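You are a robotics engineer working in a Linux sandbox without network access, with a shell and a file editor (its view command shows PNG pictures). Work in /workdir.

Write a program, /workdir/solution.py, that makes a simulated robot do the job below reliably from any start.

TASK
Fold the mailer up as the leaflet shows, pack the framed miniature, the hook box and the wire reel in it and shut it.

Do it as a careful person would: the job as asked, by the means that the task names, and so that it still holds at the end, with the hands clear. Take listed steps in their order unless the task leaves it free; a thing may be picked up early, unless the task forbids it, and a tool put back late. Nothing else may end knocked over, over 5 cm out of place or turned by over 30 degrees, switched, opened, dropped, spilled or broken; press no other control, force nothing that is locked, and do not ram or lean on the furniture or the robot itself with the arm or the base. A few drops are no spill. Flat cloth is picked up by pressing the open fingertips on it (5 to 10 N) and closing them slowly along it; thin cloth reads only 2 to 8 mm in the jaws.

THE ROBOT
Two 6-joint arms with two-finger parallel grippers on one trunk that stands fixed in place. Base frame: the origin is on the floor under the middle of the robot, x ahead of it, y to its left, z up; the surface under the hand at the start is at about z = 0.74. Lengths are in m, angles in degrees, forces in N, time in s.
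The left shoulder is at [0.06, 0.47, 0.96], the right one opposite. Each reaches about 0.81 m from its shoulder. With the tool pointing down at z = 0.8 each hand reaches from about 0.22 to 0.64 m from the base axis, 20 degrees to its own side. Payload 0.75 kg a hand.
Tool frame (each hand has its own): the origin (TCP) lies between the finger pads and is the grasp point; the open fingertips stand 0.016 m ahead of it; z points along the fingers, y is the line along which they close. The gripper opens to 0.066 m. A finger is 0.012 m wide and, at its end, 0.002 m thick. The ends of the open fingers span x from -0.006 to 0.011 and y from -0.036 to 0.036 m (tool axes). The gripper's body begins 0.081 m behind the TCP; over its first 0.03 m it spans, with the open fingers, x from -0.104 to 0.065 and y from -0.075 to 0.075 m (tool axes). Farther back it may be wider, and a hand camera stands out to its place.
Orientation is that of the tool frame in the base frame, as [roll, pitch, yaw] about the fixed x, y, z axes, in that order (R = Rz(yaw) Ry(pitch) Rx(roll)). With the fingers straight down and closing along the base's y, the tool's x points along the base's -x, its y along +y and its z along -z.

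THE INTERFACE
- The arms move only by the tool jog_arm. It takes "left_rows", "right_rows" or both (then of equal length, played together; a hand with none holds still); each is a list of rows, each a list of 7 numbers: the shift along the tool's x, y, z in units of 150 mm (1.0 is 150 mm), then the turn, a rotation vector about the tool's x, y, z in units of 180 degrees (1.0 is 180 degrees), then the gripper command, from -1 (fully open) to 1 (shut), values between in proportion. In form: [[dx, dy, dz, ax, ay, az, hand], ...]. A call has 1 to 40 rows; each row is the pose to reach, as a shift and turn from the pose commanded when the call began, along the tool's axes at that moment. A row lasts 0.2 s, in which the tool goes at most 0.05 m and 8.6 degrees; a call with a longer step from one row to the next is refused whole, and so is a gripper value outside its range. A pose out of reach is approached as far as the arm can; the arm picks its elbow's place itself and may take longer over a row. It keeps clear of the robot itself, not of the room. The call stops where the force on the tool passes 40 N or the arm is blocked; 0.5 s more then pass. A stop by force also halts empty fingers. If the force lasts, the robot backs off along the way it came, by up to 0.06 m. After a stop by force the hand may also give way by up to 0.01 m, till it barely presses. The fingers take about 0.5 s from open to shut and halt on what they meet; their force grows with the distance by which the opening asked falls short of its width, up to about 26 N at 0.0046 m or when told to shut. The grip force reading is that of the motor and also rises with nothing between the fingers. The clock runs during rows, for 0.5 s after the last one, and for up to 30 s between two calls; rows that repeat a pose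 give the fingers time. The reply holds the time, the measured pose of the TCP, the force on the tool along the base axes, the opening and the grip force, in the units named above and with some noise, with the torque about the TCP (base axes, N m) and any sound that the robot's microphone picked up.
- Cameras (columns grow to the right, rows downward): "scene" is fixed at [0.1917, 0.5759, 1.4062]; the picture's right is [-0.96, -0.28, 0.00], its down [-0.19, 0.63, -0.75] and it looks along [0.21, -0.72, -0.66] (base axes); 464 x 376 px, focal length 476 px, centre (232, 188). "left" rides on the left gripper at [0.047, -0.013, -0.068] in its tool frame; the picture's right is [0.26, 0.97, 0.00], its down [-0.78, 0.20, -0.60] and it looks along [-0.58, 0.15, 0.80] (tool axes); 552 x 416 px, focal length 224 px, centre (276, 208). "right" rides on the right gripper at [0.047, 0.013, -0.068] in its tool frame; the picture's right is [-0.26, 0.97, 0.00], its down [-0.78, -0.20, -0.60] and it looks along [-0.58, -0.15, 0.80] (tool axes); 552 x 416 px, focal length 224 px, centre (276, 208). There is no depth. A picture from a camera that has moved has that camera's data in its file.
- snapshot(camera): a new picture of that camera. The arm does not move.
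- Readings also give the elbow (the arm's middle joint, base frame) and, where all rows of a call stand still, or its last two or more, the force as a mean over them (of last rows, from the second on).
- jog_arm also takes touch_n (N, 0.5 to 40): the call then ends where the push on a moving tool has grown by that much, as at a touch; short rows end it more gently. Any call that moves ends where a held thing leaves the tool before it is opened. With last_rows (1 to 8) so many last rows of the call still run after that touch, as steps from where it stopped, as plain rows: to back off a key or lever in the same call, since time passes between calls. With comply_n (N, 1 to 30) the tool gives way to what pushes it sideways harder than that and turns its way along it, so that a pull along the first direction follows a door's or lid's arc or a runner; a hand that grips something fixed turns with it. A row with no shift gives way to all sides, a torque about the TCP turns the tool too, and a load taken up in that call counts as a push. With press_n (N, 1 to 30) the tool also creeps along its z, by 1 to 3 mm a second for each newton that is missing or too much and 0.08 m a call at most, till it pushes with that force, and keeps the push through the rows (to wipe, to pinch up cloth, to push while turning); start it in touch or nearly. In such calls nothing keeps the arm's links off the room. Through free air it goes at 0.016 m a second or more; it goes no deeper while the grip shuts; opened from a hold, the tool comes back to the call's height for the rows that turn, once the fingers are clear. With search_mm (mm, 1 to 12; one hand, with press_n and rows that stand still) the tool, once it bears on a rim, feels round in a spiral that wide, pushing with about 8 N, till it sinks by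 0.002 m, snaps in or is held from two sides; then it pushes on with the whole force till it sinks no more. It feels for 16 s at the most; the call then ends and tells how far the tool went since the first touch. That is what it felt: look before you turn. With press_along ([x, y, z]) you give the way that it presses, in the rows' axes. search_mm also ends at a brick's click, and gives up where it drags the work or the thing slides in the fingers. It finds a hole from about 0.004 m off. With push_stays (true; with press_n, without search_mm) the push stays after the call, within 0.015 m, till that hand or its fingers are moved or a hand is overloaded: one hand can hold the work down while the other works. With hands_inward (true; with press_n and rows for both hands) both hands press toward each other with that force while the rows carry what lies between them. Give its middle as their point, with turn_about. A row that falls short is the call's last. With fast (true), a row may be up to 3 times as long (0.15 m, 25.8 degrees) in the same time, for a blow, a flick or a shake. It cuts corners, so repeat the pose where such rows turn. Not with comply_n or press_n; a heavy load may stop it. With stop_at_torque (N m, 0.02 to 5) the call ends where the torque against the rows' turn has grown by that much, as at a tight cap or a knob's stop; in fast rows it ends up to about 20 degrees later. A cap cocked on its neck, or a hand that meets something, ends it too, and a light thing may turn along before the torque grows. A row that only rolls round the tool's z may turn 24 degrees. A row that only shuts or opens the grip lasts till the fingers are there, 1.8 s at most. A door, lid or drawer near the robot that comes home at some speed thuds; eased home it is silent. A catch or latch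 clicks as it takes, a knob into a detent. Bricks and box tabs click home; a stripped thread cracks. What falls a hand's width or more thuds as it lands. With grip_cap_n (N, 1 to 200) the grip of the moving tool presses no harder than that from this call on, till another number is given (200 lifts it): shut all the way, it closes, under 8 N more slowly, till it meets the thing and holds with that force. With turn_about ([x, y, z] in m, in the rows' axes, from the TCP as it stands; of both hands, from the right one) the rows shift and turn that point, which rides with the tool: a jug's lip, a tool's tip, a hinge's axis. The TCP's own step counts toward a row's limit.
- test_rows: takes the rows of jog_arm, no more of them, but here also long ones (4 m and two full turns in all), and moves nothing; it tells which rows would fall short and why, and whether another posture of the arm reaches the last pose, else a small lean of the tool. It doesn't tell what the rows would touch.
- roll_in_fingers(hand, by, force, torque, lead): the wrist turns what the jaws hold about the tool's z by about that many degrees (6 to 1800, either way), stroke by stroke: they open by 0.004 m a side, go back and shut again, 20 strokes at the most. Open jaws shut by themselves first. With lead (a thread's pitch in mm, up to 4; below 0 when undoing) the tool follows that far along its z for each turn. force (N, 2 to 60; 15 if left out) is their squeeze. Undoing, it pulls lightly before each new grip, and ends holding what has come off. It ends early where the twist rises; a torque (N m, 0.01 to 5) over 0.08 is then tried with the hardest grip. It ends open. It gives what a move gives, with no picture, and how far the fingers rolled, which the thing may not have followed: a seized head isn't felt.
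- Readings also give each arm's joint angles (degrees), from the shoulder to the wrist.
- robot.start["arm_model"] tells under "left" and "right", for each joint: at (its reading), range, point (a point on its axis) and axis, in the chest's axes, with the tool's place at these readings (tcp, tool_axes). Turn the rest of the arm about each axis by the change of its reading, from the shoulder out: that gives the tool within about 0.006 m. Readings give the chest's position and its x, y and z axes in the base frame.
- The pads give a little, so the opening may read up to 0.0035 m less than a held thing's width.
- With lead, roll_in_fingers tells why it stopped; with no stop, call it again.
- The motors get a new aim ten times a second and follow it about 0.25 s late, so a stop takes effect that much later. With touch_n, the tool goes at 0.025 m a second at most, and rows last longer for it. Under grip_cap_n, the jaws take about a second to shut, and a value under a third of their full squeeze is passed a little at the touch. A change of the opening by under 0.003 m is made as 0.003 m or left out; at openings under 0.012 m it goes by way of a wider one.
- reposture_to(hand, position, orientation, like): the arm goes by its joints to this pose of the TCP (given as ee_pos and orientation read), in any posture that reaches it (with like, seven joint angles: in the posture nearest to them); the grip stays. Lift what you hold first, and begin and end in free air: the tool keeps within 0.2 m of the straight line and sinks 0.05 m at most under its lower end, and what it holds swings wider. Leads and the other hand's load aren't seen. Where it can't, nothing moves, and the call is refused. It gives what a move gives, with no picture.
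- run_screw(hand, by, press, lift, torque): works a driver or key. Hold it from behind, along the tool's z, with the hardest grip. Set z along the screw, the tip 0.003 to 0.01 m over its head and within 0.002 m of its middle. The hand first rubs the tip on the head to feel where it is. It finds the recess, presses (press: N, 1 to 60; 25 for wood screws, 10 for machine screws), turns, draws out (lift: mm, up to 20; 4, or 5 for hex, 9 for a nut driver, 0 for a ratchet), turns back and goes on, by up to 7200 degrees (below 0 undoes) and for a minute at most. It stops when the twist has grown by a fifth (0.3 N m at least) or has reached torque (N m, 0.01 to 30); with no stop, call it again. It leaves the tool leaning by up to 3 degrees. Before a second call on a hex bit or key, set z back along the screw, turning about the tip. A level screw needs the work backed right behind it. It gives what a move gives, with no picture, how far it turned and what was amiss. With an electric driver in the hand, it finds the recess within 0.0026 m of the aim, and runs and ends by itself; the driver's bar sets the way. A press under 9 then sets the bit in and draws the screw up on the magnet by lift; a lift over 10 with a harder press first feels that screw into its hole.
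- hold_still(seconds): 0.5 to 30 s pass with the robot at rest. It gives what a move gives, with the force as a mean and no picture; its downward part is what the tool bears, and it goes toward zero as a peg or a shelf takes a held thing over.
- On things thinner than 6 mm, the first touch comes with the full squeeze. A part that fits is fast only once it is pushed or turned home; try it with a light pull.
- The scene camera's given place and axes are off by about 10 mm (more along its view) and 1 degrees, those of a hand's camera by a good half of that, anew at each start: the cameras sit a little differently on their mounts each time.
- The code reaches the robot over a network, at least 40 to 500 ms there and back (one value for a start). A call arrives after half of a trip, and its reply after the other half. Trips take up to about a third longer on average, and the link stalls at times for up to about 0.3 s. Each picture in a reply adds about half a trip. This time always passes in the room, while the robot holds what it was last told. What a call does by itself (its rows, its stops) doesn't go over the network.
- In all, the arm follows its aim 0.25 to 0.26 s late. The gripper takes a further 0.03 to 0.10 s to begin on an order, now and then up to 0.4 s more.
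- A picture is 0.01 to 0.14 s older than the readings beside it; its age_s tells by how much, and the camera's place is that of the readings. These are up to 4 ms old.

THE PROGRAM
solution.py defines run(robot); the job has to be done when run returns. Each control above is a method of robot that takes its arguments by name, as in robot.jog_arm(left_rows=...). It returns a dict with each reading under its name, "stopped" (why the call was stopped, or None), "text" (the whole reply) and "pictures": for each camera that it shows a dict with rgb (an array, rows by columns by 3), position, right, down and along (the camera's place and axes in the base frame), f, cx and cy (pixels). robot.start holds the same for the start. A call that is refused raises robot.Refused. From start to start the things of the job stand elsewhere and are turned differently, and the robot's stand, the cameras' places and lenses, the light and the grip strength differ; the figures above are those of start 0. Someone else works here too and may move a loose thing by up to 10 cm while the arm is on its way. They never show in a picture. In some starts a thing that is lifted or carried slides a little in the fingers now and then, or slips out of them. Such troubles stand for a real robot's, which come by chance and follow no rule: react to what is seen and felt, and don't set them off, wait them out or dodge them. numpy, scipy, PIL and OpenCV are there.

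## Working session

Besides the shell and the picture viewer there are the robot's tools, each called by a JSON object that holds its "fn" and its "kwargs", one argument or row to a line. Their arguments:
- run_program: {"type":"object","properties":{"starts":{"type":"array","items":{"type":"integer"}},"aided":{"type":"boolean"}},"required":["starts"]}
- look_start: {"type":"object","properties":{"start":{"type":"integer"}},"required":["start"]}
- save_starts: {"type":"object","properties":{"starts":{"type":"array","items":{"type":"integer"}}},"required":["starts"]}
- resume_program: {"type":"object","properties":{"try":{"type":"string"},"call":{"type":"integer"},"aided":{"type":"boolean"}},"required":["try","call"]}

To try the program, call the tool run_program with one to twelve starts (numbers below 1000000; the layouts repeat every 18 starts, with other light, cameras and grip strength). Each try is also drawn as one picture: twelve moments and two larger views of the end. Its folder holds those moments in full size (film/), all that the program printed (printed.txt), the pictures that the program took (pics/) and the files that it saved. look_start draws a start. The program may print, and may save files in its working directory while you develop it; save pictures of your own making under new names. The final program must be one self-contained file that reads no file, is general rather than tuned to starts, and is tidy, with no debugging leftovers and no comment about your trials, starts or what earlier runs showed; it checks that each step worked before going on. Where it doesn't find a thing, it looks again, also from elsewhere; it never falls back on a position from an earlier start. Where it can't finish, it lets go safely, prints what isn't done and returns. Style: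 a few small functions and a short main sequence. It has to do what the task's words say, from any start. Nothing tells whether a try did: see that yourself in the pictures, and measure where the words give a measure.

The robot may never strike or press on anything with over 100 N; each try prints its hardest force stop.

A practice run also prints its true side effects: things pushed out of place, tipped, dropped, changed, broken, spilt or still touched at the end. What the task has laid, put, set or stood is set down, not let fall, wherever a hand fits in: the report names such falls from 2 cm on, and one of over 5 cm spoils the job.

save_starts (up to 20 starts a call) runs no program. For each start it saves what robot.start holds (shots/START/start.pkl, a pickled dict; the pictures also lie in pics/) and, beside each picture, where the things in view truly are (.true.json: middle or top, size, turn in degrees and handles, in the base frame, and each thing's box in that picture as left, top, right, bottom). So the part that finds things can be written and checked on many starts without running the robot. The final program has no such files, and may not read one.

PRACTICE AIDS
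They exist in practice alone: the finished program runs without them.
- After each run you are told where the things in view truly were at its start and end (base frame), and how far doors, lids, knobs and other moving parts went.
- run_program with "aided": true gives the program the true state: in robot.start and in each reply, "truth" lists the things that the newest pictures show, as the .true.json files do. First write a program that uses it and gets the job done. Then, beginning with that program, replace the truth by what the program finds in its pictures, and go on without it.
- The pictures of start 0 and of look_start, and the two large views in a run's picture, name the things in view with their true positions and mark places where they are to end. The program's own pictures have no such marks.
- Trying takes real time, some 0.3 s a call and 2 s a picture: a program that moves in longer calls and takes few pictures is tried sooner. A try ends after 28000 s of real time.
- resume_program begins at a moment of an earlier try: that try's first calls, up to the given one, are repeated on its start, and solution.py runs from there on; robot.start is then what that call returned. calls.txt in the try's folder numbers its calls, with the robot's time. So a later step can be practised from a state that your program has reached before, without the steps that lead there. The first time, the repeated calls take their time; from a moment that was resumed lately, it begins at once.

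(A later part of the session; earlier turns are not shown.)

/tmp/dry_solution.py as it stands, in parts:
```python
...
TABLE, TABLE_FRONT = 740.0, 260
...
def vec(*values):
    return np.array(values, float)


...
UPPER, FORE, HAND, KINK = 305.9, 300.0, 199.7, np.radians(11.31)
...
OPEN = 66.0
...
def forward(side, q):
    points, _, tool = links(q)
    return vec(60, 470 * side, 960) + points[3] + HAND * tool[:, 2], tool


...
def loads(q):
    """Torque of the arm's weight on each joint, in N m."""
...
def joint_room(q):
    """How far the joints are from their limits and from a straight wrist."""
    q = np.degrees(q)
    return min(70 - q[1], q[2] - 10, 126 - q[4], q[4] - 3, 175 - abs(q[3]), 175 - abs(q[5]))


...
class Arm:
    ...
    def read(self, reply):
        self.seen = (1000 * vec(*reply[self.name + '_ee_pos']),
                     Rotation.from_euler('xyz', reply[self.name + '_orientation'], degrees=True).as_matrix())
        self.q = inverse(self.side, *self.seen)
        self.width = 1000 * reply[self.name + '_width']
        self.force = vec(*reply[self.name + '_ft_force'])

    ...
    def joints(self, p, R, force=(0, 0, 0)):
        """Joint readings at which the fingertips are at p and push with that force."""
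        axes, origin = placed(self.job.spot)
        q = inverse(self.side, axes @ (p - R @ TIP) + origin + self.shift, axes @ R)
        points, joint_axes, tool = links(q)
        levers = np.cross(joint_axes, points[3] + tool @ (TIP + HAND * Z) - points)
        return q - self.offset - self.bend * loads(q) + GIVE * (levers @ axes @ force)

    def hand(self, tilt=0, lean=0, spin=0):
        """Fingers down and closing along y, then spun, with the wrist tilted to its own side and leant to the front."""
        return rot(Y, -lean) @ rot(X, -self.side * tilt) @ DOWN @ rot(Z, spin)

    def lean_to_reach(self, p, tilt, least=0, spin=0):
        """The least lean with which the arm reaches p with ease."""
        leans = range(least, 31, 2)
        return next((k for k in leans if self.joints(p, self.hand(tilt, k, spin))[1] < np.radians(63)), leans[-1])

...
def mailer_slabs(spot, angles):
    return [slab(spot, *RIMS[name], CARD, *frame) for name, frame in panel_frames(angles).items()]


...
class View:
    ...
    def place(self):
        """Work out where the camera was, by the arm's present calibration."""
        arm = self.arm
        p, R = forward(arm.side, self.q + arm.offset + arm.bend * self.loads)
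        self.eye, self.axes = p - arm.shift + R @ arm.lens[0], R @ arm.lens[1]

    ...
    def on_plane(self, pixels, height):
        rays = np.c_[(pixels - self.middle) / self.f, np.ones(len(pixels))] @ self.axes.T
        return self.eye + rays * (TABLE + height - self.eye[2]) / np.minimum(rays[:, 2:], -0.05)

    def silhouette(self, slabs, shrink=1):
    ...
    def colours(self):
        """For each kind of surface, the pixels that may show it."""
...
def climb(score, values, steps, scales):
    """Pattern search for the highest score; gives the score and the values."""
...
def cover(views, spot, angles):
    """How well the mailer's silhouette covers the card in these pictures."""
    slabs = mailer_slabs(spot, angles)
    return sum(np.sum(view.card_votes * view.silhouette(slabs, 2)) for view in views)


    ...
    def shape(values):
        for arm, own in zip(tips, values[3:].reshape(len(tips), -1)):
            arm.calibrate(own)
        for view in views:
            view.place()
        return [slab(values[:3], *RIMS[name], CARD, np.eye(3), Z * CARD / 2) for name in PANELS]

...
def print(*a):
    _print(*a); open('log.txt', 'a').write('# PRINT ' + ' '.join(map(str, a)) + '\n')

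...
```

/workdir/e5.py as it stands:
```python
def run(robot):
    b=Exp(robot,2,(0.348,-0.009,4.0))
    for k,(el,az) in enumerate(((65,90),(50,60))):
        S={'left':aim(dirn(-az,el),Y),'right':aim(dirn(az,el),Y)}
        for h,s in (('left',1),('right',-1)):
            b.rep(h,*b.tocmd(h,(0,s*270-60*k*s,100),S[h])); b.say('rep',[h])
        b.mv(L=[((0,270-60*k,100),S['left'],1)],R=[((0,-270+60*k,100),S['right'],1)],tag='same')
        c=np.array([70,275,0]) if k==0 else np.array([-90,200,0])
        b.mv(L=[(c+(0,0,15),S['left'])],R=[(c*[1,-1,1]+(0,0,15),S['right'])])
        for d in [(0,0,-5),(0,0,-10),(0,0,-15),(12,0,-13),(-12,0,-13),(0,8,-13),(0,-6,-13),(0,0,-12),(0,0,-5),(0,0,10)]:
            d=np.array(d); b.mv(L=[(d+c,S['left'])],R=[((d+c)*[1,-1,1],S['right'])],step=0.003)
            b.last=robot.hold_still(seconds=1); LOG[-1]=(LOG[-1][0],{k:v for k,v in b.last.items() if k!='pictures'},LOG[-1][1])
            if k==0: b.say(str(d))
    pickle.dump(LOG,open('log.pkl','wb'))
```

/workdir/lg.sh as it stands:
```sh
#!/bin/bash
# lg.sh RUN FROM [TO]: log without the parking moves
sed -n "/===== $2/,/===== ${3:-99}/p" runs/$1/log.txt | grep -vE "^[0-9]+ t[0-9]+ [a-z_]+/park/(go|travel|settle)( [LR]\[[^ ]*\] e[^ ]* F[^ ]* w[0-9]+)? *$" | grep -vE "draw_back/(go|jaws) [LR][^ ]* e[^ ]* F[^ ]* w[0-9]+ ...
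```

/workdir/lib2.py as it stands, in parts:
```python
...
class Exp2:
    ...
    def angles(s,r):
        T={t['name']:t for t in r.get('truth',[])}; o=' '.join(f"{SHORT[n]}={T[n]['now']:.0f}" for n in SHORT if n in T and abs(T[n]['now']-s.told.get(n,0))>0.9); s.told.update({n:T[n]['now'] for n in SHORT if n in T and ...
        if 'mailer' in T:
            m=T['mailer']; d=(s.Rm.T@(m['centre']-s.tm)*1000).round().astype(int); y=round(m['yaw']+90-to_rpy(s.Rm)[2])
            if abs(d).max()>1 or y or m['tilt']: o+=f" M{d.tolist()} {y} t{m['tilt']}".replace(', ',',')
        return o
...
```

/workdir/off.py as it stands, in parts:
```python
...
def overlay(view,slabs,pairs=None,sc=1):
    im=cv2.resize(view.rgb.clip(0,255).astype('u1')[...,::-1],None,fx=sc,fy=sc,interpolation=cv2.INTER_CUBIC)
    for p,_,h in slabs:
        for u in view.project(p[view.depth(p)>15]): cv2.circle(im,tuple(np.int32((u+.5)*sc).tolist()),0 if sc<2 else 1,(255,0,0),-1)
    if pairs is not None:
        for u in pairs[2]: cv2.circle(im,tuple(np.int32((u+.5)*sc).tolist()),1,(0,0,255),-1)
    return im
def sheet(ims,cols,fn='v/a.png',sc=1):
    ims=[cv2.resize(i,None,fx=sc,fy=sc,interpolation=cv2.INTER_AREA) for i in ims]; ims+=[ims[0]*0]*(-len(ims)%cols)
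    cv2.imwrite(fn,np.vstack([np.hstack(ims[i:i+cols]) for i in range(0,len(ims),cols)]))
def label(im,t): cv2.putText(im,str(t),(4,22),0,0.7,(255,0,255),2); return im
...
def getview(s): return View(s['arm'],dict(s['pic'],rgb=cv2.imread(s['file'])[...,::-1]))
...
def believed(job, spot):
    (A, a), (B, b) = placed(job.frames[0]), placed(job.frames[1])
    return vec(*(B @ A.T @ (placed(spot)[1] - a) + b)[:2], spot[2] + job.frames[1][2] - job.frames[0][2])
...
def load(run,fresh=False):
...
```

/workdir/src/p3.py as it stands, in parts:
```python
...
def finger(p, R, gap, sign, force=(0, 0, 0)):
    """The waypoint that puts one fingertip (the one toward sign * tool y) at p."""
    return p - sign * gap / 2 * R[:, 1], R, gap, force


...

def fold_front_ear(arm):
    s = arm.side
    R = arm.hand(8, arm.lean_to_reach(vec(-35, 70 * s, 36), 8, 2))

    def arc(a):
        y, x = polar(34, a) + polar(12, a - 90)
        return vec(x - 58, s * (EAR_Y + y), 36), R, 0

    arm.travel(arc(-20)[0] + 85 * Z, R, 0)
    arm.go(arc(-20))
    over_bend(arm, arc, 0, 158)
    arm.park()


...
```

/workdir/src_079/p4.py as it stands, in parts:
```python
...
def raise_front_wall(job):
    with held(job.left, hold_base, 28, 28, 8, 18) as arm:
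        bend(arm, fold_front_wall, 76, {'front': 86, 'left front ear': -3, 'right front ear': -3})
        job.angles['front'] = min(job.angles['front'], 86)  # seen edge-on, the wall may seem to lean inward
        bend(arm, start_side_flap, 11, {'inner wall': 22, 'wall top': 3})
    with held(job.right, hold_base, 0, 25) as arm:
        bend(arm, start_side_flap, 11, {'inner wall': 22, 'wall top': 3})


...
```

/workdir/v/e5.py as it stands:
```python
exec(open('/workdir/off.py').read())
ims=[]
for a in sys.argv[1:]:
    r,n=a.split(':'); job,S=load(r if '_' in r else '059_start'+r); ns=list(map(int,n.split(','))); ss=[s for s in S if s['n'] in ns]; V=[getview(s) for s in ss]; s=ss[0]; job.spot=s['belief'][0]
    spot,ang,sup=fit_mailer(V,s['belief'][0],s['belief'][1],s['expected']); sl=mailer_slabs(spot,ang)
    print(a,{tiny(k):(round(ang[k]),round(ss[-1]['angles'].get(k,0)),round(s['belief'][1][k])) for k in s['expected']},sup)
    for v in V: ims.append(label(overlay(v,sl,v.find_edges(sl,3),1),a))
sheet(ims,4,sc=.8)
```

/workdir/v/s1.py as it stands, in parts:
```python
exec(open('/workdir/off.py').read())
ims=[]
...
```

View /workdir/v/a.png

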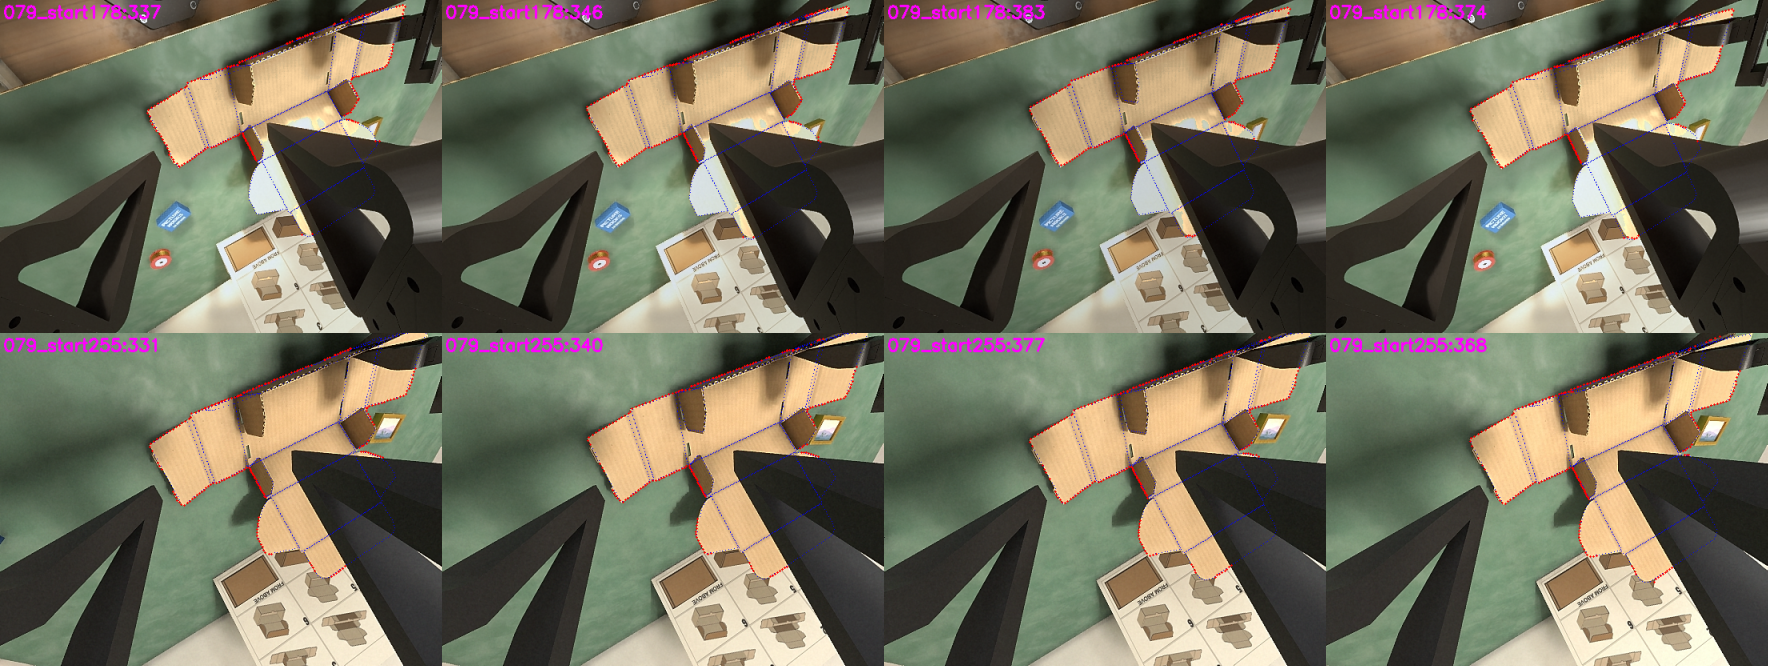

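```bash
cd /workdir && export OMP_NUM_THREADS=1 && cat > v/t_ear.py <<'E'
exec(open('/workdir/off.py').read())
import copy
job,S=load('079_start178')
ims=[]
for n,side in ((337,-1),(405,1)):
    s=min((s for s in S if s['arm'].side==side),key=lambda s:abs(s['n']-n)); v=getview(s); arm=s['arm']; job.spot=s['belief'][0]; ang=dict(s['belief'][1]); ang['left front ear']=0; ang['right front ear']=0; ang['front']=83
    dark=cv2.resize(v.colours['dark'].astype('u1'),None,fx=.5,fy=.5,interpolation=cv2.INTER_NEAREST)
    for x,y,z,tilt,lean,spin in ((-55,200,175,24,4,0),(0,230,175,15,10,90),(-15,110,230,5,20,0),(40,230,175,15,10,90),(40,200,175,24,0,0),(20,200,175,24,4,90)):
        w=copy.copy(v); w.q=arm.joints(vec(x,y*side,z),arm.hand(tilt,lean,spin*side)); w.loads=loads(w.q); w.place()
        yy,xx=np.mgrid[:dark.shape[0],:dark.shape[1]]; ontab=(w.on_plane(2*np.c_[xx.ravel(),yy.ravel()],0)[:,0]>TABLE_FRONT).reshape(dark.shape)
        def sil(**k): return w.silhouette(mailer_slabs(job.spot,ang|{a.replace('_',' '):b for a,b in k.items()}),2)
        e=arm.name+'_front_ear'
        d=(sil()!=sil(**{e:90}))&(dark==0)
        d2=(sil(front=83)!=sil(front=95))&(dark==0); d3=(sil(front=0)!=sil(front=30))&(dark==0); d4=(sil(front=0)!=sil(front=55))&(dark==0)
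        print(side,(x,y,z,tilt,lean,spin),'ear',d.sum(),(d&ontab).sum(),'front83/95',(d2&ontab).sum(),'0/30',(d3&ontab).sum(),'0/55',(d4&ontab).sum(),'room',round(joint_room(w.q)))
        ims.append(label(np.dstack([sil()*200,sil(**{e:90})*200,dark*120+(~ontab)*60]).astype('u1').copy(),(x,y,spin)))
sheet(ims,6)
E
python3 v/t_ear.py
```

```text
-1 (-55, 200, 175, 24, 4, 0) ear 5 5 front83/95 9 0/30 65 0/55 736 room 40
-1 (0, 230, 175, 15, 10, 90) ear 106 106 front83/95 278 0/30 112 0/55 245 room 41
-1 (-15, 110, 230, 5, 20, 0) ear 0 0 front83/95 0 0/30 0 0/55 0 room 57
-1 (40, 230, 175, 15, 10, 90) ear 219 219 front83/95 251 0/30 78 0/55 153 room 43
-1 (40, 200, 175, 24, 0, 0) ear 0 0 front83/95 0 0/30 0 0/55 0 room 50
-1 (20, 200, 175, 24, 4, 90) ear 250 250 front83/95 384 0/30 34 0/55 135 room 44
1 (-55, 200, 175, 24, 4, 0) ear 6 6 front83/95 10 0/30 165 0/55 809 room 44
1 (0, 230, 175, 15, 10, 90) ear 62 62 front83/95 296 0/30 133 0/55 316 room 47
1 (-15, 110, 230, 5, 20, 0) ear 0 0 front83/95 0 0/30 0 0/55 0 room 56
1 (40, 230, 175, 15, 10, 90) ear 160 160 front83/95 190 0/30 136 0/55 285 room 49
1 (40, 200, 175, 24, 0, 0) ear 0 0 front83/95 0 0/30 0 0/55 0 room 55
1 (20, 200, 175, 24, 4, 90) ear 305 305 front83/95 400 0/30 69 0/55 227 room 50
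```

```bash
cd /workdir && export OMP_NUM_THREADS=1 && python3 v/e5.py 079_start189:226 079_start189:226,229 079_start189:233 079_start189:238 079_start189:241 079_start189:290 079_start189:299 079_start189:308 && cp v/a.png v/b.png; sed -n '/^208 /,/^226 /p' runs/079_start189/log.txt | cut -c1-200
```

```text
079_start189:226 {'front': (37, 0, 0)} 19
079_start189:226,229 {'front': (54, 0, 0)} 101
079_start189:233 {} 133
079_start189:238 {} 56
079_start189:241 {} 87
079_start189:290 {'back': (45, 46, 41)} 149
079_start189:299 {} 134
079_start189:308 {'front': (4, 0, 56), 'Lfe': (0, 0, 0), 'Rfe': (-4, 0, 0)} 152
208 t375 start_front_wall/press/travel L[-88,25,125] e[1,0,0] F[0,4,1] w0 
209 t377 start_front_wall/press/go L[-89,26,14] e[0,1,-1] F[0,-1,2] w0 
210 t380 start_front_wall/press/go L[-90,28,4] e[-1,3,1] F[0,1,20] w0 
211 t383 start_front_wall/steer_back_wall/go R[40,-101,84] e[56,-1,-41] F[-2,-2,0] w0 !stopped in row 11 (right hand): the held thing left the tool; the commanded pose is now the measured one back=32
212 t385 go/recover/go L[-89,26,4] e[0,1,1] F[-1,1,22] w0 M[5,3,1,2,0]
213 t388 start_front_wall/steer_back_wall/go R[-15,-100,123] e[0,0,-2] F[2,3,-2] w0 
214 t394 bend/start_front_wall/wait L[-89,26,4] e[-1,1,1] F[0,1,22] w0 R[-16,-100,123] e[0,0,-2] F[3,3,-2] w0 
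215 t397 start_front_wall/steer_back_wall/go R[34,-99,92] e[1,1,-1] F[-4,-3,1] w0 
216 t399 start_front_wall/draw_back/go L[-88,23,6] e[1,-2,3] F[-2,2,-2] w0 
217 t401 start_front_wall/draw_back/go L[-96,55,106] e[-1,1,-3] F[3,-6,-2] w0 
218 t403 start_front_wall/park/go L[-95,53,128] e[-1,0,-2] F[-1,0,-2] w0 
219 t407 start_front_wall/park/travel L[-55,201,173] e[0,1,-2] F[3,-4,-1] w66 
220 t412 start_front_wall/steer_back_wall/go R[69,-99,35] e[1,1,-1] F[-6,-2,1] w0 Rbe=79 M[14,3,1,30,31]
221 t413 let_go/draw_back/go R[69,-99,35] e[1,1,-1] F[-5,-3,1] w0 
222 t415 let_go/draw_back/go R[86,-98,103] e[1,2,-1] F[0,0,-2] w0 
223 t416 let_go/park/go R[86,-99,130] e[1,1,0] F[3,2,-2] w0 
224 t419 let_go/park/travel R[-54,-199,173] e[1,1,-2] F[4,2,0] w66 
226 t420 look/more_views/snap 
```

View /workdir/v/b.png

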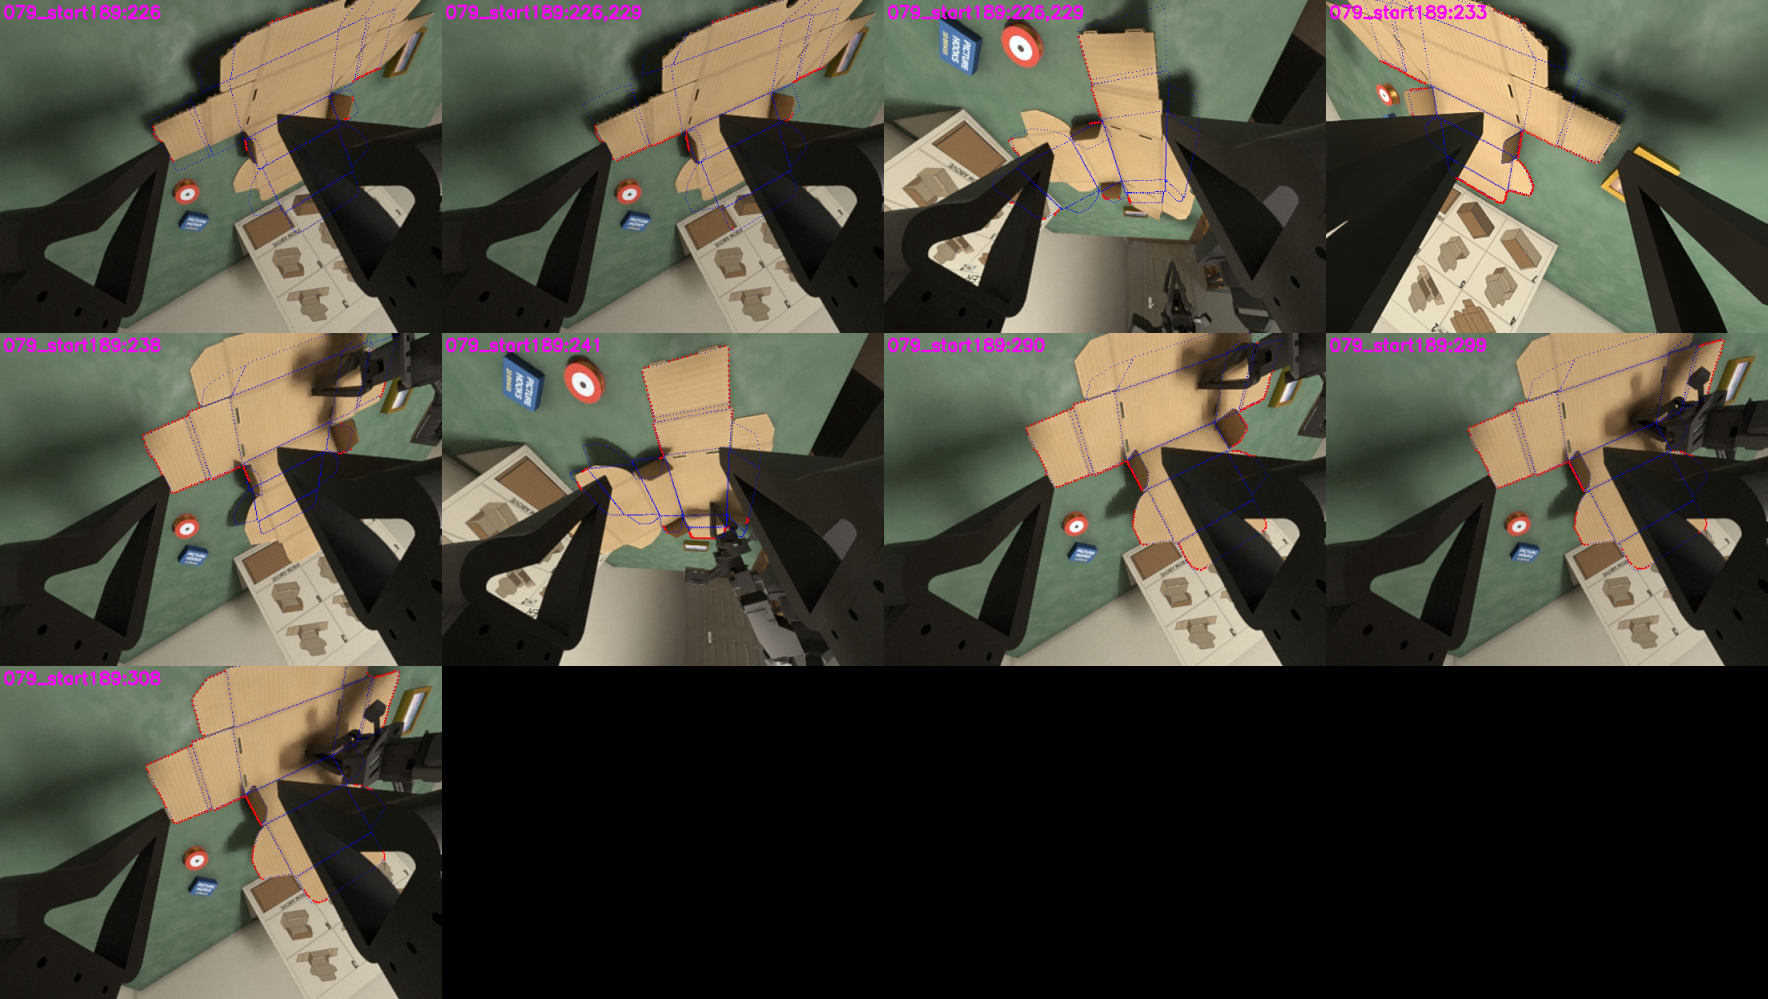

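```bash
cd /workdir && export OMP_NUM_THREADS=1 && cat > v/t_tip.py <<'E'
exec(open('/workdir/off.py').read())
ims=[]
job,S=load('079_start189')
for n in 226,233:
    s=[s for s in S if s['n']==n][0]; v=getview(s); job.spot=s['belief'][0]; job.angles=s['belief'][1]; job.expected=s['expected']
    print(n,{k:round(a) for k,a in job.angles.items() if a},job.expected,s['spots']['mailer'],believed(job,s['spots']['mailer']),job.spot)
    for ang in job.angles|job.expected, job.angles:
      for base in 0,ang['back']:
        sc,sp=climb(lambda spot: cover([v], spot, ang | {'base': base}), job.spot, vec(2, 2, 1), (4, 2, 1))
        print(ang['front'],base,sc,sp); ims.append(overlay(v,mailer_slabs(sp,ang|{'base':base})))
sheet(ims,4,sc=.8)
E
python3 v/t_tip.py; grep -l TIPPED runs/07*/log.txt
```

```text
226 {'back': 32, 'left back ear': 92, 'right back ear': 91} {'front': 30} [381. -61.   1.  30.  31.] [376.8 -65.3   0.8] [367.3 -63.8   0.4]
30 0 7747.75 [387.3 -69.8   2.4]
30 31.50628060410546 7687.875 [351.3 -61.8  -3.6]
0.0 0 7422.625 [397.3 -67.8   2.4]
0.0 31.50628060410546 9073.125 [369.3 -67.8   0.4]
233 {'front': 55, 'back': -1, 'left back ear': 92, 'right back ear': 91} {} [381. -61.   1.  30.  31.] [376.8 -65.3   0.8] [371.5 -64.2   0.4]
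54.58951047029661 0 9199.375 [371.5 -70.2   0.4]
54.58951047029661 -0.5361205615143811 9185.25 [371.5 -66.2  -0.6]
54.58951047029661 0 9199.375 [371.5 -70.2   0.4]
54.58951047029661 -0.5361205615143811 9185.25 [371.5 -66.2  -0.6]
runs/071_start159/log.txt
runs/075_start178/log.txt
runs/076_start178/log.txt
runs/079_start255/log.txt
```

```bash
cd /workdir && grep -B6 -A8 "PRINT" runs/079_start248/log.txt | cut -c1-260; grep -h "PRINT" runs/079_start*/log.txt | sort | uniq -c; grep -h "===== 5" -B1 runs/079_start*/log.txt | grep -oE "front=[0-9]+" | tr '\n' ' '; cat ed.py build.sh res.sh
```

```text
169 t299 fold_back_ear/lift_flap/go R[82,-107,32] e[2,-3,-4] F[0,-8,-1] w66 Rbe=34
170 t302 fold_back_ear/lift_flap/wait L[-5,26,1] e[-2,3,-2] F[1,1,20] w0 Rbe=36
171 t306 fold_back_ear/lift_flap/go R[77,-128,19] e[-3,-1,-2] F[1,4,-3] w66 !right hand out of reach, approached as far as the arm can: row 12 (row 12: the arm can't take that pose from this posture; short by 0.008 m and 2.0 de Rbe=16
172 t306 go/fall_short/settle 
173 t307 bend/fold_back_ear/go R[75,-126,20] e[-5,-14,-1] F[0,3,-1] w66 !right hand out of reach, approached as far as the arm can: row 1 (row 1: the arm can't take that pose from this posture; short by 0.009 m and 2.0 degr 
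174 t308 go/fall_short/settle 
# PRINT the right arm does not reach
175 t309 let_go/draw_back/go R[75,-128,19] e[1,-2,-1] F[0,0,0] w66 
176 t310 let_go/draw_back/jaws R[75,-128,19] e[1,-2,-1] F[0,0,0] w66 
177 t312 let_go/draw_back/go R[75,-160,81] e[0,-1,-1] F[1,4,-4] w66 
178 t314 let_go/park/go R[78,-159,130] e[2,0,0] F[0,0,-2] w66 
179 t316 let_go/park/travel R[-54,-202,174] e[1,-2,-1] F[0,4,0] w66 
181 t317 look/more_views/snap 
182 t322 look/more_views/travel R[0,-229,177] e[0,1,2] F[-1,0,-2] w66 
184 t323 look/more_views/snap 
      1 # PRINT 3 TROUBLE the right arm does not reach
      3 # PRINT 4 TROUBLE the front panel is not bent far enough
      2 # PRINT 5 TROUBLE the right front ear panel is not bent far enough
      1 # PRINT TIPPED
      3 # PRINT the right arm does not reach
front=83 front=83 front=83 front=82 front=84 front=84 front=82 front=83 front=82 front=84 front=82 """tiny edit helper"""
def sub(f,*pairs):
    f=f'/workdir/src/{f}.py'; s=open(f).read()
    for a,b in zip(pairs[::2],pairs[1::2]):
        assert s.count(a)==1,(s.count(a),a); s=s.replace(a,b)
    open(f,'w').write(s)
def redef(f,name,text):
    """replace a top-level function"""
    import re
    f=f'/workdir/src/{f}.py'; s=open(f).read(); m=re.search(r'^def '+name+r'\(.*?(?=^\S|\Z)(?<=\n)',s+'\n\n',re.S|re.M)
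    i=s.index(f'def {name}('); m=re.search(r'\n\n\n(?=\S)',s[i:]); j=i+m.start() if m else len(s.rstrip('\n'))
    s=s[:i]+text.strip('\n')+s[j:] if text else s[:i]+s[j+3:]
    open(f,'w').write(s)
#!/bin/bash
cat src/p1.py src/p2.py src/p3.py src/p4.py "$@" > solution.py
#!/bin/bash
# res.sh RUN STAGE [LAST] [override.py]: build solution.py for a resume; prints the call number
python3 - "$@" <<'P'
import sys,pickle
run,k=sys.argv[1:3]; b=open(f'/workdir/runs/{run}/stage{k}.pkl','rb').read()
import zlib,base64
o=f"import zlib\nRESUME=zlib.decompress(base64.b64decode({base64.b64encode(zlib.compress(b))!r}))\nLAST={sys.argv[3] if len(sys.argv)>3 else 99}\n"
if len(sys.argv)>4: o+=open(sys.argv[4]).read()
open('/workdir/v/res.py','w').write(o); print('call',pickle.loads(b)[0])
P
./build.sh src/dev.py v/res.py
```

```bash
cd /workdir && W=250 ./lg.sh 079_start248 1 3 | cut -c1-250; grep -h "# state" runs/079_start248/log.txt | head -3; grep -c "out of reach" runs/07[5-9]_start*/log.txt | grep -v ":0"
```

```text
# ===== 1 bring the blank within reach
116 more_views/snap 
# look err [1.4 1.  0. ] 
118 press/go R[0,-2,14] e[0,-2,-1] F[0,1,2] w66 
119 press/go R[0,-2,2] e[0,-2,-1] F[0,-4,12] w66 
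120 slide_to/go R[-78,36,2] e[14,1,-1] F[3,-4,10] w66 M[-81,26,7,1,0]
# state spot [365. -15.   0.] cpu 0
# ===== 2 fold the back ears
126 more_views/snap 
# look err [ 0.1  0.1 -0.5] 
128 press/go R[-2,-28,12] e[0,-3,-3] F[1,-1,2] w0 
129 press/go R[-3,-27,2] e[-1,-2,-1] F[-1,3,17] w0 M[-4,3,1,1,0]
131 more_views/snap 
# look err [ 1.1  0.3 -0.9] 
133 lift_flap/go L[77,124,11] e[-2,2,-4] F[-1,0,2] w66 
134 lift_flap/go L[78,117,5] e[-1,2,-1] F[-11,8,9] w66 
135 lift_flap/go L[78,117,4] e[-1,2,-2] F[6,-2,14] w66 
136 lift_flap/go L[78,117,4] e[-1,1,-2] F[3,7,4] w66 
137 lift_flap/go L[79,116,7] e[0,0,0] F[4,7,-3] w66 Lbe=2
138 lift_flap/go L[78,106,34] e[-1,1,-3] F[1,6,-1] w66 Lbe=36
139 lift_flap/wait R[-3,-29,2] e[-1,-3,-1] F[1,0,20] w0 Lbe=39
140 lift_flap/go L[73,129,17] e[-3,2,-4] F[0,0,2] w66 Lbe=17 M[-3,0,1,1,0]
141 fold_back_ear/go L[75,113,20] e[0,1,-1] F[-7,1,2] w66 
142 over_bend/go L[81,56,23] e[2,3,1] F[-8,2,2] w30 Lbe=150
143 over_bend/wait L[81,56,22] e[2,3,1] F[-6,2,3] w30 R[-3,-29,2] e[-1,-3,-1] F[0,0,20] w0 
144 over_bend/go L[76,85,47] e[0,2,-2] F[10,-1,-3] w61 Lbe=89
148 more_views/snap 
# look err [ 0.2  0.8 -0.4] 
152 more_views/snap 
# look err [ 0.  -0.  -0.3] 
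154 press/go L[-6,25,10] e[-4,0,-5] F[-3,1,2] w0 
155 press/go L[-3,25,2] e[-1,0,-1] F[5,-1,17] w0 
157 more_views/snap 
160 more_views/snap 
# look err [ 2.2  1.4 -0.2] 
164 lift_flap/go R[79,-124,13] e[-1,-1,0] F[-1,1,2] w66 
165 lift_flap/go R[79,-120,4] e[-1,-5,-1] F[0,-14,8] w66 M[-5,1,1,1,0]
166 lift_flap/go R[79,-120,4] e[-1,-5,-2] F[1,2,15] w66 
167 lift_flap/go R[80,-119,4] e[0,-3,-1] F[1,-10,0] w66 
168 lift_flap/go R[81,-116,6] e[1,-1,0] F[2,-12,-2] w66 M[-5,3,2,1,0]
169 lift_flap/go R[82,-107,32] e[2,-3,-4] F[0,-8,-1] w66 Rbe=34
170 lift_flap/wait L[-5,26,1] e[-2,3,-2] F[1,1,20] w0 Rbe=36
171 lift_flap/go R[77,-128,19] e[-3,-1,-2] F[1,4,-3] w66 !right hand out of reach, approached as far as the arm can: row 12 (row 12: the arm can't take that pose from this posture; short by 0.008 m and 2.0 de Rbe=16
172 fall_short/settle 
173 fold_back_ear/go R[75,-126,20] e[-5,-14,-1] F[0,3,-1] w66 !right hand out of reach, approached as far as the arm can: row 1 (row 1: the arm can't take that pose from this posture; short by 0.009 m and 2.0 degr 
174 fall_short/settle 
# PRINT the right arm does not reach
181 more_views/snap 
184 more_views/snap 
# look err [3.  1.1 0.1] WRONG
188 fold_back_ear/go R[81,-114,20] e[1,-2,-1] F[-1,-6,4] w66 
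189 over_bend/go R[81,-53,21] e[1,0,0] F[0,-5,3] w30 Rbe=158
190 over_bend/wait L[-4,22,1] e[-2,3,-2] F[0,1,20] w0 R[81,-52,22] e[1,1,0] F[0,-4,2] w30 
191 over_bend/go R[79,-83,49] e[-1,0,-1] F[1,5,-2] w62 Rbe=94
195 more_views/snap 
# look err [2.6 1.9 0.1] WRONG
# state Rbe=94 Lbe=89 spot [372.  -26.9 -32.4] cpu 3
# ===== 3 start the front and back walls
# ===== 10 shut the lid
746 more_views/snap 
# look err [ 0.1 -0.   0.1] Rw 89/96 Rt 91/80 Rbe 84/90 
748 pinch/go R[-19,-98,42] e[-1,2,1] F[-3,-4,4] w43 lid=-1 tuck=73
749 pinch/jaws R[-18,-96,43] e[1,4,2] F[-2,-3,4] w16 tuck=71 M[0,6,0,2,0] F[-1,41,1,11,0] H[33,-30,-90,11,0] W[-15,-32,92,12,0]
750 pinch/jaws R[-18,-96,42] e[1,4,2] F[-2,-3,3] w8 M[0,8,0,2,0] F[-1,45,1,11,0] H[34,-27,-90,12,0] W[-15,-29,91,12,0]
751 pinch/go R[-18,-96,42] e[1,4,1] F[-1,4,8] w8 
752 slide_to/go R[-26,-110,42] e[2,0,2] F[2,6,-1] w8 M[-18,-4,6,2,0] F[-22,33,7,11,0] H[18,-35,-84,12,0] W[-29,-43,97,12,0]
755 draw_back/go R[-48,-101,104] e[0,-2,-1] F[2,2,-2] w34 lid=0 tuck=57
759 more_views/snap 
# look err [ 0.6  0.6 -0.6] Rw 89/96 Rt 91/81 
761 hold_wall_top/go L[-1,99,81] e[-1,1,-2] F[-3,1,2] w0 
762 hold_wall_top/go L[-2,99,68] e[-2,2,-3] F[2,0,17] w0 F[-3,38,2,11,0] H[32,-33,-89,11,0] W[-16,-36,92,11,0]
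764 more_views/snap 
# look err [ 0.8  0.  -0.1] tuck 66/57 Rw 89/96 
766 tip_lid/go R[81,15,144] e[-1,0,-1] F[1,0,3] w0 
767 tip_lid/go R[-15,14,104] e[7,-1,3] F[3,0,4] w0 lid=62 back=91
768 tip_lid/wait L[-2,101,68] e[-3,2,-3] F[0,0,18] w0 R[-17,13,102] e[6,-2,1] F[2,1,4] w0 
769 tip_lid/go R[27,15,216] e[1,0,1] F[0,0,-3] w0 lid=36
772 snap/wait M[-2,3,1,1,0]
773 more_views/snap 
776 more_views/snap 
781 more_views/snap 
# look err [ 0.5  0.6 -0.3] tuck 65/56 Rw 89/96 
785 more_views/snap 
# look err [ 0.1  0.1 -0.4] tuck 65/56 Rw 89/96 
787 shut_lid/go R[-28,16,137] e[0,1,-1] F[1,1,3] w55 lid=42
788 shut_lid/go R[-25,18,122] e[-6,3,2] F[-1,4,1] w39 lid=47 tuck=96 back=89
789 shut_lid/go R[-21,18,119] e[-6,3,1] F[-1,1,4] w35 tuck=111
790 shut_lid/go R[-38,19,84] e[-5,4,2] F[-2,1,4] w39 lid=67 tuck=108
791 shut_lid/go R[-61,15,71] e[2,0,-1] F[2,3,6] w66 lid=91 tuck=88 back=91
792 shut_lid/wait L[-2,101,68] e[-3,1,-3] F[0,0,16] w0 
793 shut_lid/go R[-57,15,104] e[0,0,1] F[-1,1,-3] w66 
797 more_views/snap 
800 more_views/snap 
805 more_views/snap 
# look err [ 1.1  0.2 -0. ] lid 84/91 Rt 91/81 
809 press/go R[-31,14,74] e[-1,-1,-3] F[0,-1,1] w0 
810 press/go R[-32,14,62] e[-2,-1,-3] F[3,4,8] w0 
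# state Rw=96 Rbe=90 front=89 Ri=98 Rt=81 Ro=90 Lfe=90 Rfe=90 lid=92 tuck=88 back=91 Lw=98 Lbe=90 Lo=90 Lt=80 Li=99 spot [369.6 -16.6  -0.6] cpu 2
# state spot [ 412.6 -101.2  -39.6] cpu 17
# state spot [365. -15.   0.] cpu 0
# state Rbe=94 Lbe=89 spot [372.  -26.9 -32.4] cpu 3
runs/075_start178/log.txt:10
runs/075_start194/log.txt:3
runs/076_start178/log.txt:1
runs/076_start245/log.txt:5
runs/076_start248/log.txt:8
runs/079_start178/log.txt:1
runs/079_start189/log.txt:3
runs/079_start248/log.txt:3
```

```bash
cd /workdir && export OMP_NUM_THREADS=1 && grep "out of reach" runs/076_start248/log.txt runs/076_start245/log.txt runs/079_start178/log.txt runs/079_start248/log.txt | cut -c1-330; cat > v/t_r.py <<'E'
exec(open('/workdir/off.py').read())
job,S=load('079_start248')
s=[s for s in S if s['n']==160][0]; job.spot=vec(372,-27,-32.4); arm=job.right; s=-1
hinge=vec(80,-100,0)
for tilt in 9,20,30,32:
    lean=arm.lean_to_reach(hinge + s * Y * (0.8 * 48 - 33), tilt)
    for lean in lean,10,20:
        p,R=finger(hinge+vec(0,-56,3),arm.hand(tilt,lean),OPEN,s)[:2]; q=arm.joints(p,R); print(tilt,lean,np.degrees(q),forward(-1,q)[0],forward(-1,q)[0]-HAND*forward(-1,q)[1][:,2])
E
python3 v/t_r.py
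```

```text
runs/076_start248/log.txt:171 t303 fold_back_ear/lift_flap/go R[78,-128,19] e[-2,-1,-2] F[0,5,-2] w66 !right hand out of reach, approached as far as the arm can: row 12 (row 12: the arm can't take that pose from this posture; short by 0.008 m and 2.0 de Rbe=16
runs/076_start248/log.txt:173 t304 bend/fold_back_ear/go R[76,-127,19] e[-4,-15,-1] F[0,3,-1] w66 !right hand out of reach, approached as far as the arm can: row 1 (row 1: the arm can't take that pose from this posture; short by 0.009 m and 3.0 degr 
runs/076_start248/log.txt:829 t1637 bend/shut_lid/go R[-33,-13,101] e[0,2,19] F[-2,-4,5] w35 !right hand out of reach, approached as far as the arm can: row 8 (row 8: the arm would meet the robot's body; short by 0.007 m and 3.0 degrees) lid=60 M[2,0,4,1,0] H[37,-33,-86,11,0] W[-10,-41,90,11,0]
runs/076_start248/log.txt:851 t1682 bend/shut_lid/go R[-31,-14,101] e[2,1,19] F[-2,0,3] w35 !right hand out of reach, approached as far as the arm can: row 7 (row 7: the arm would meet the robot's body; short by 0.004 m and 2.0 degrees) lid=60
runs/076_start248/log.txt:873 t1726 bend/shut_lid/go R[-29,-13,102] e[4,2,19] F[-2,0,4] w35 !right hand out of reach, approached as far as the arm can: row 7 (row 7: the arm would meet the robot's body; short by 0.005 m and 2.0 degrees) lid=59
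runs/076_start248/log.txt:912 t1798 bend/shut_lid/go R[-29,-12,101] e[5,3,19] F[-2,1,3] w35 !right hand out of reach, approached as far as the arm can: row 7 (row 7: the arm would meet the robot's body; short by 0.005 m and 3.0 degrees) lid=59
runs/076_start248/log.txt:934 t1843 bend/shut_lid/go R[-28,-14,102] e[6,1,20] F[-2,0,4] w35 !right hand out of reach, approached as far as the arm can: row 7 (row 7: the arm would meet the robot's body; short by 0.006 m and 3.0 degrees) lid=58
runs/076_start248/log.txt:956 t1888 bend/shut_lid/go R[-26,-13,101] e[7,2,19] F[-2,-1,3] w35 !right hand out of reach, approached as far as the arm can: row 7 (row 7: the arm would meet the robot's body; short by 0.005 m and 2.0 degrees) lid=59
runs/076_start245/log.txt:773 t1494 bend/shut_lid/go R[-32,-14,100] e[2,1,18] F[-1,-5,4] w35 !right hand out of reach, approached as far as the arm can: row 8 (row 8: the arm would meet the robot's body; short by 0.006 m and 3.0 degrees) lid=60 H[43,-41,94,11,0] W[-7,-48,-5,11,0]
runs/076_start245/log.txt:795 t1539 bend/shut_lid/go R[-30,-14,102] e[3,1,19] F[-2,-1,4] w35 !right hand out of reach, approached as far as the arm can: row 8 (row 8: the arm would meet the robot's body; short by 0.008 m and 4.0 degrees) lid=59 tuck=98
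runs/076_start245/log.txt:834 t1610 bend/shut_lid/go R[-30,-13,102] e[4,2,19] F[-1,1,3] w35 !right hand out of reach, approached as far as the arm can: row 7 (row 7: the arm would meet the robot's body; short by 0.004 m and 2.0 degrees) lid=58
runs/076_start245/log.txt:856 t1654 bend/shut_lid/go R[-30,-12,102] e[4,3,20] F[-1,0,3] w35 !right hand out of reach, approached as far as the arm can: row 7 (row 7: the arm would meet the robot's body; short by 0.003 m and 2.0 degrees) lid=57
runs/076_start245/log.txt:878 t1698 bend/shut_lid/go R[-29,-13,101] e[5,2,19] F[-2,0,3] w35 !right hand out of reach, approached as far as the arm can: row 7 (row 7: the arm would meet the robot's body; short by 0.003 m and 2.0 degrees) lid=57 tuck=110
runs/079_start178/log.txt:272 t588 bend/fold_front_wall/go R[-84,-63,23] e[-2,-1,5] F[1,0,1] w66 !right hand out of reach, approached as far as the arm can: row 6 (row 6: the arm would meet the robot's body; short by 0.004 m and 0.0 degrees) 
runs/079_start248/log.txt:171 t306 fold_back_ear/lift_flap/go R[77,-128,19] e[-3,-1,-2] F[1,4,-3] w66 !right hand out of reach, approached as far as the arm can: row 12 (row 12: the arm can't take that pose from this posture; short by 0.008 m and 2.0 de Rbe=16
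runs/079_start248/log.txt:173 t307 bend/fold_back_ear/go R[75,-126,20] e[-5,-14,-1] F[0,3,-1] w66 !right hand out of reach, approached as far as the arm can: row 1 (row 1: the arm can't take that pose from this posture; short by 0.009 m and 2.0 degr 
runs/079_start248/log.txt:288 t545 bend/fold_front_wall/go R[-83,-63,21] e[-1,-1,3] F[1,0,2] w66 !right hand out of reach, approached as far as the arm can: row 6 (row 6: the arm would meet the robot's body; short by 0.005 m and 0.0 degrees) 
9 0 [ 43.2  29.9 109.4   3.6  29.6  68.3] [ 373.5 -166.8  767.1] [ 349.5 -197.9  962.9]
9 10 [ 48.6  29.2 111.5 -17.3  26.9  90.1] [ 367.5 -161.9  767.6] [ 317.1 -178.5  960.1]
9 20 [ 54.   30.  112.7 -38.5  29.  112.5] [ 361.  -158.4  766. ] [ 285.5 -159.7  950.9]
20 0 [ 41.4  25.8 119.   19.4  14.5  51.7] [ 371.7 -173.   773.6] [ 328.1 -233.6  958.8]
20 10 [ 47.2  25.2 121.2 -23.9  10.3  95.7] [ 362.2 -164.7  774.3] [ 296.3 -214.7  956.1]
20 20 [ 53.1  26.1 122.5 -63.6  15.7 136.5] [ 352.  -161.6  770.4] [ 265.4 -196.2  947. ]
30 0 [ 39.4  23.9 126.9  83.1   6.9 -13.2] [ 367.1 -186.7  773.8] [ 309.3 -264.9  948.2]
30 10 [  45.5   23.3  129.1 -156.5    1.1 -133.2] [ 347.  -179.9  770.3] [ 279.1 -246.9  945.7]
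30 20 [  51.7   24.4  130.4 -120.6   12.4 -168.2] [ 342.6 -171.4  770.1] [ 249.7 -229.4  937.1]
32 0 [ 39.   23.7 128.3 100.5   7.8 -31. ] [ 364.3 -189.1  772.9] [ 305.7 -271.   945.4]
32 10 [  45.1   23.2  130.6 -174.     4.  -116.1] [ 347.8 -183.   770.3] [ 275.9 -253.2  942.9]
32 20 [  51.4   24.3  131.8 -132.    13.8 -157.2] [ 341.7 -173.8  770. ] [ 247.  -235.9  934.5]
```

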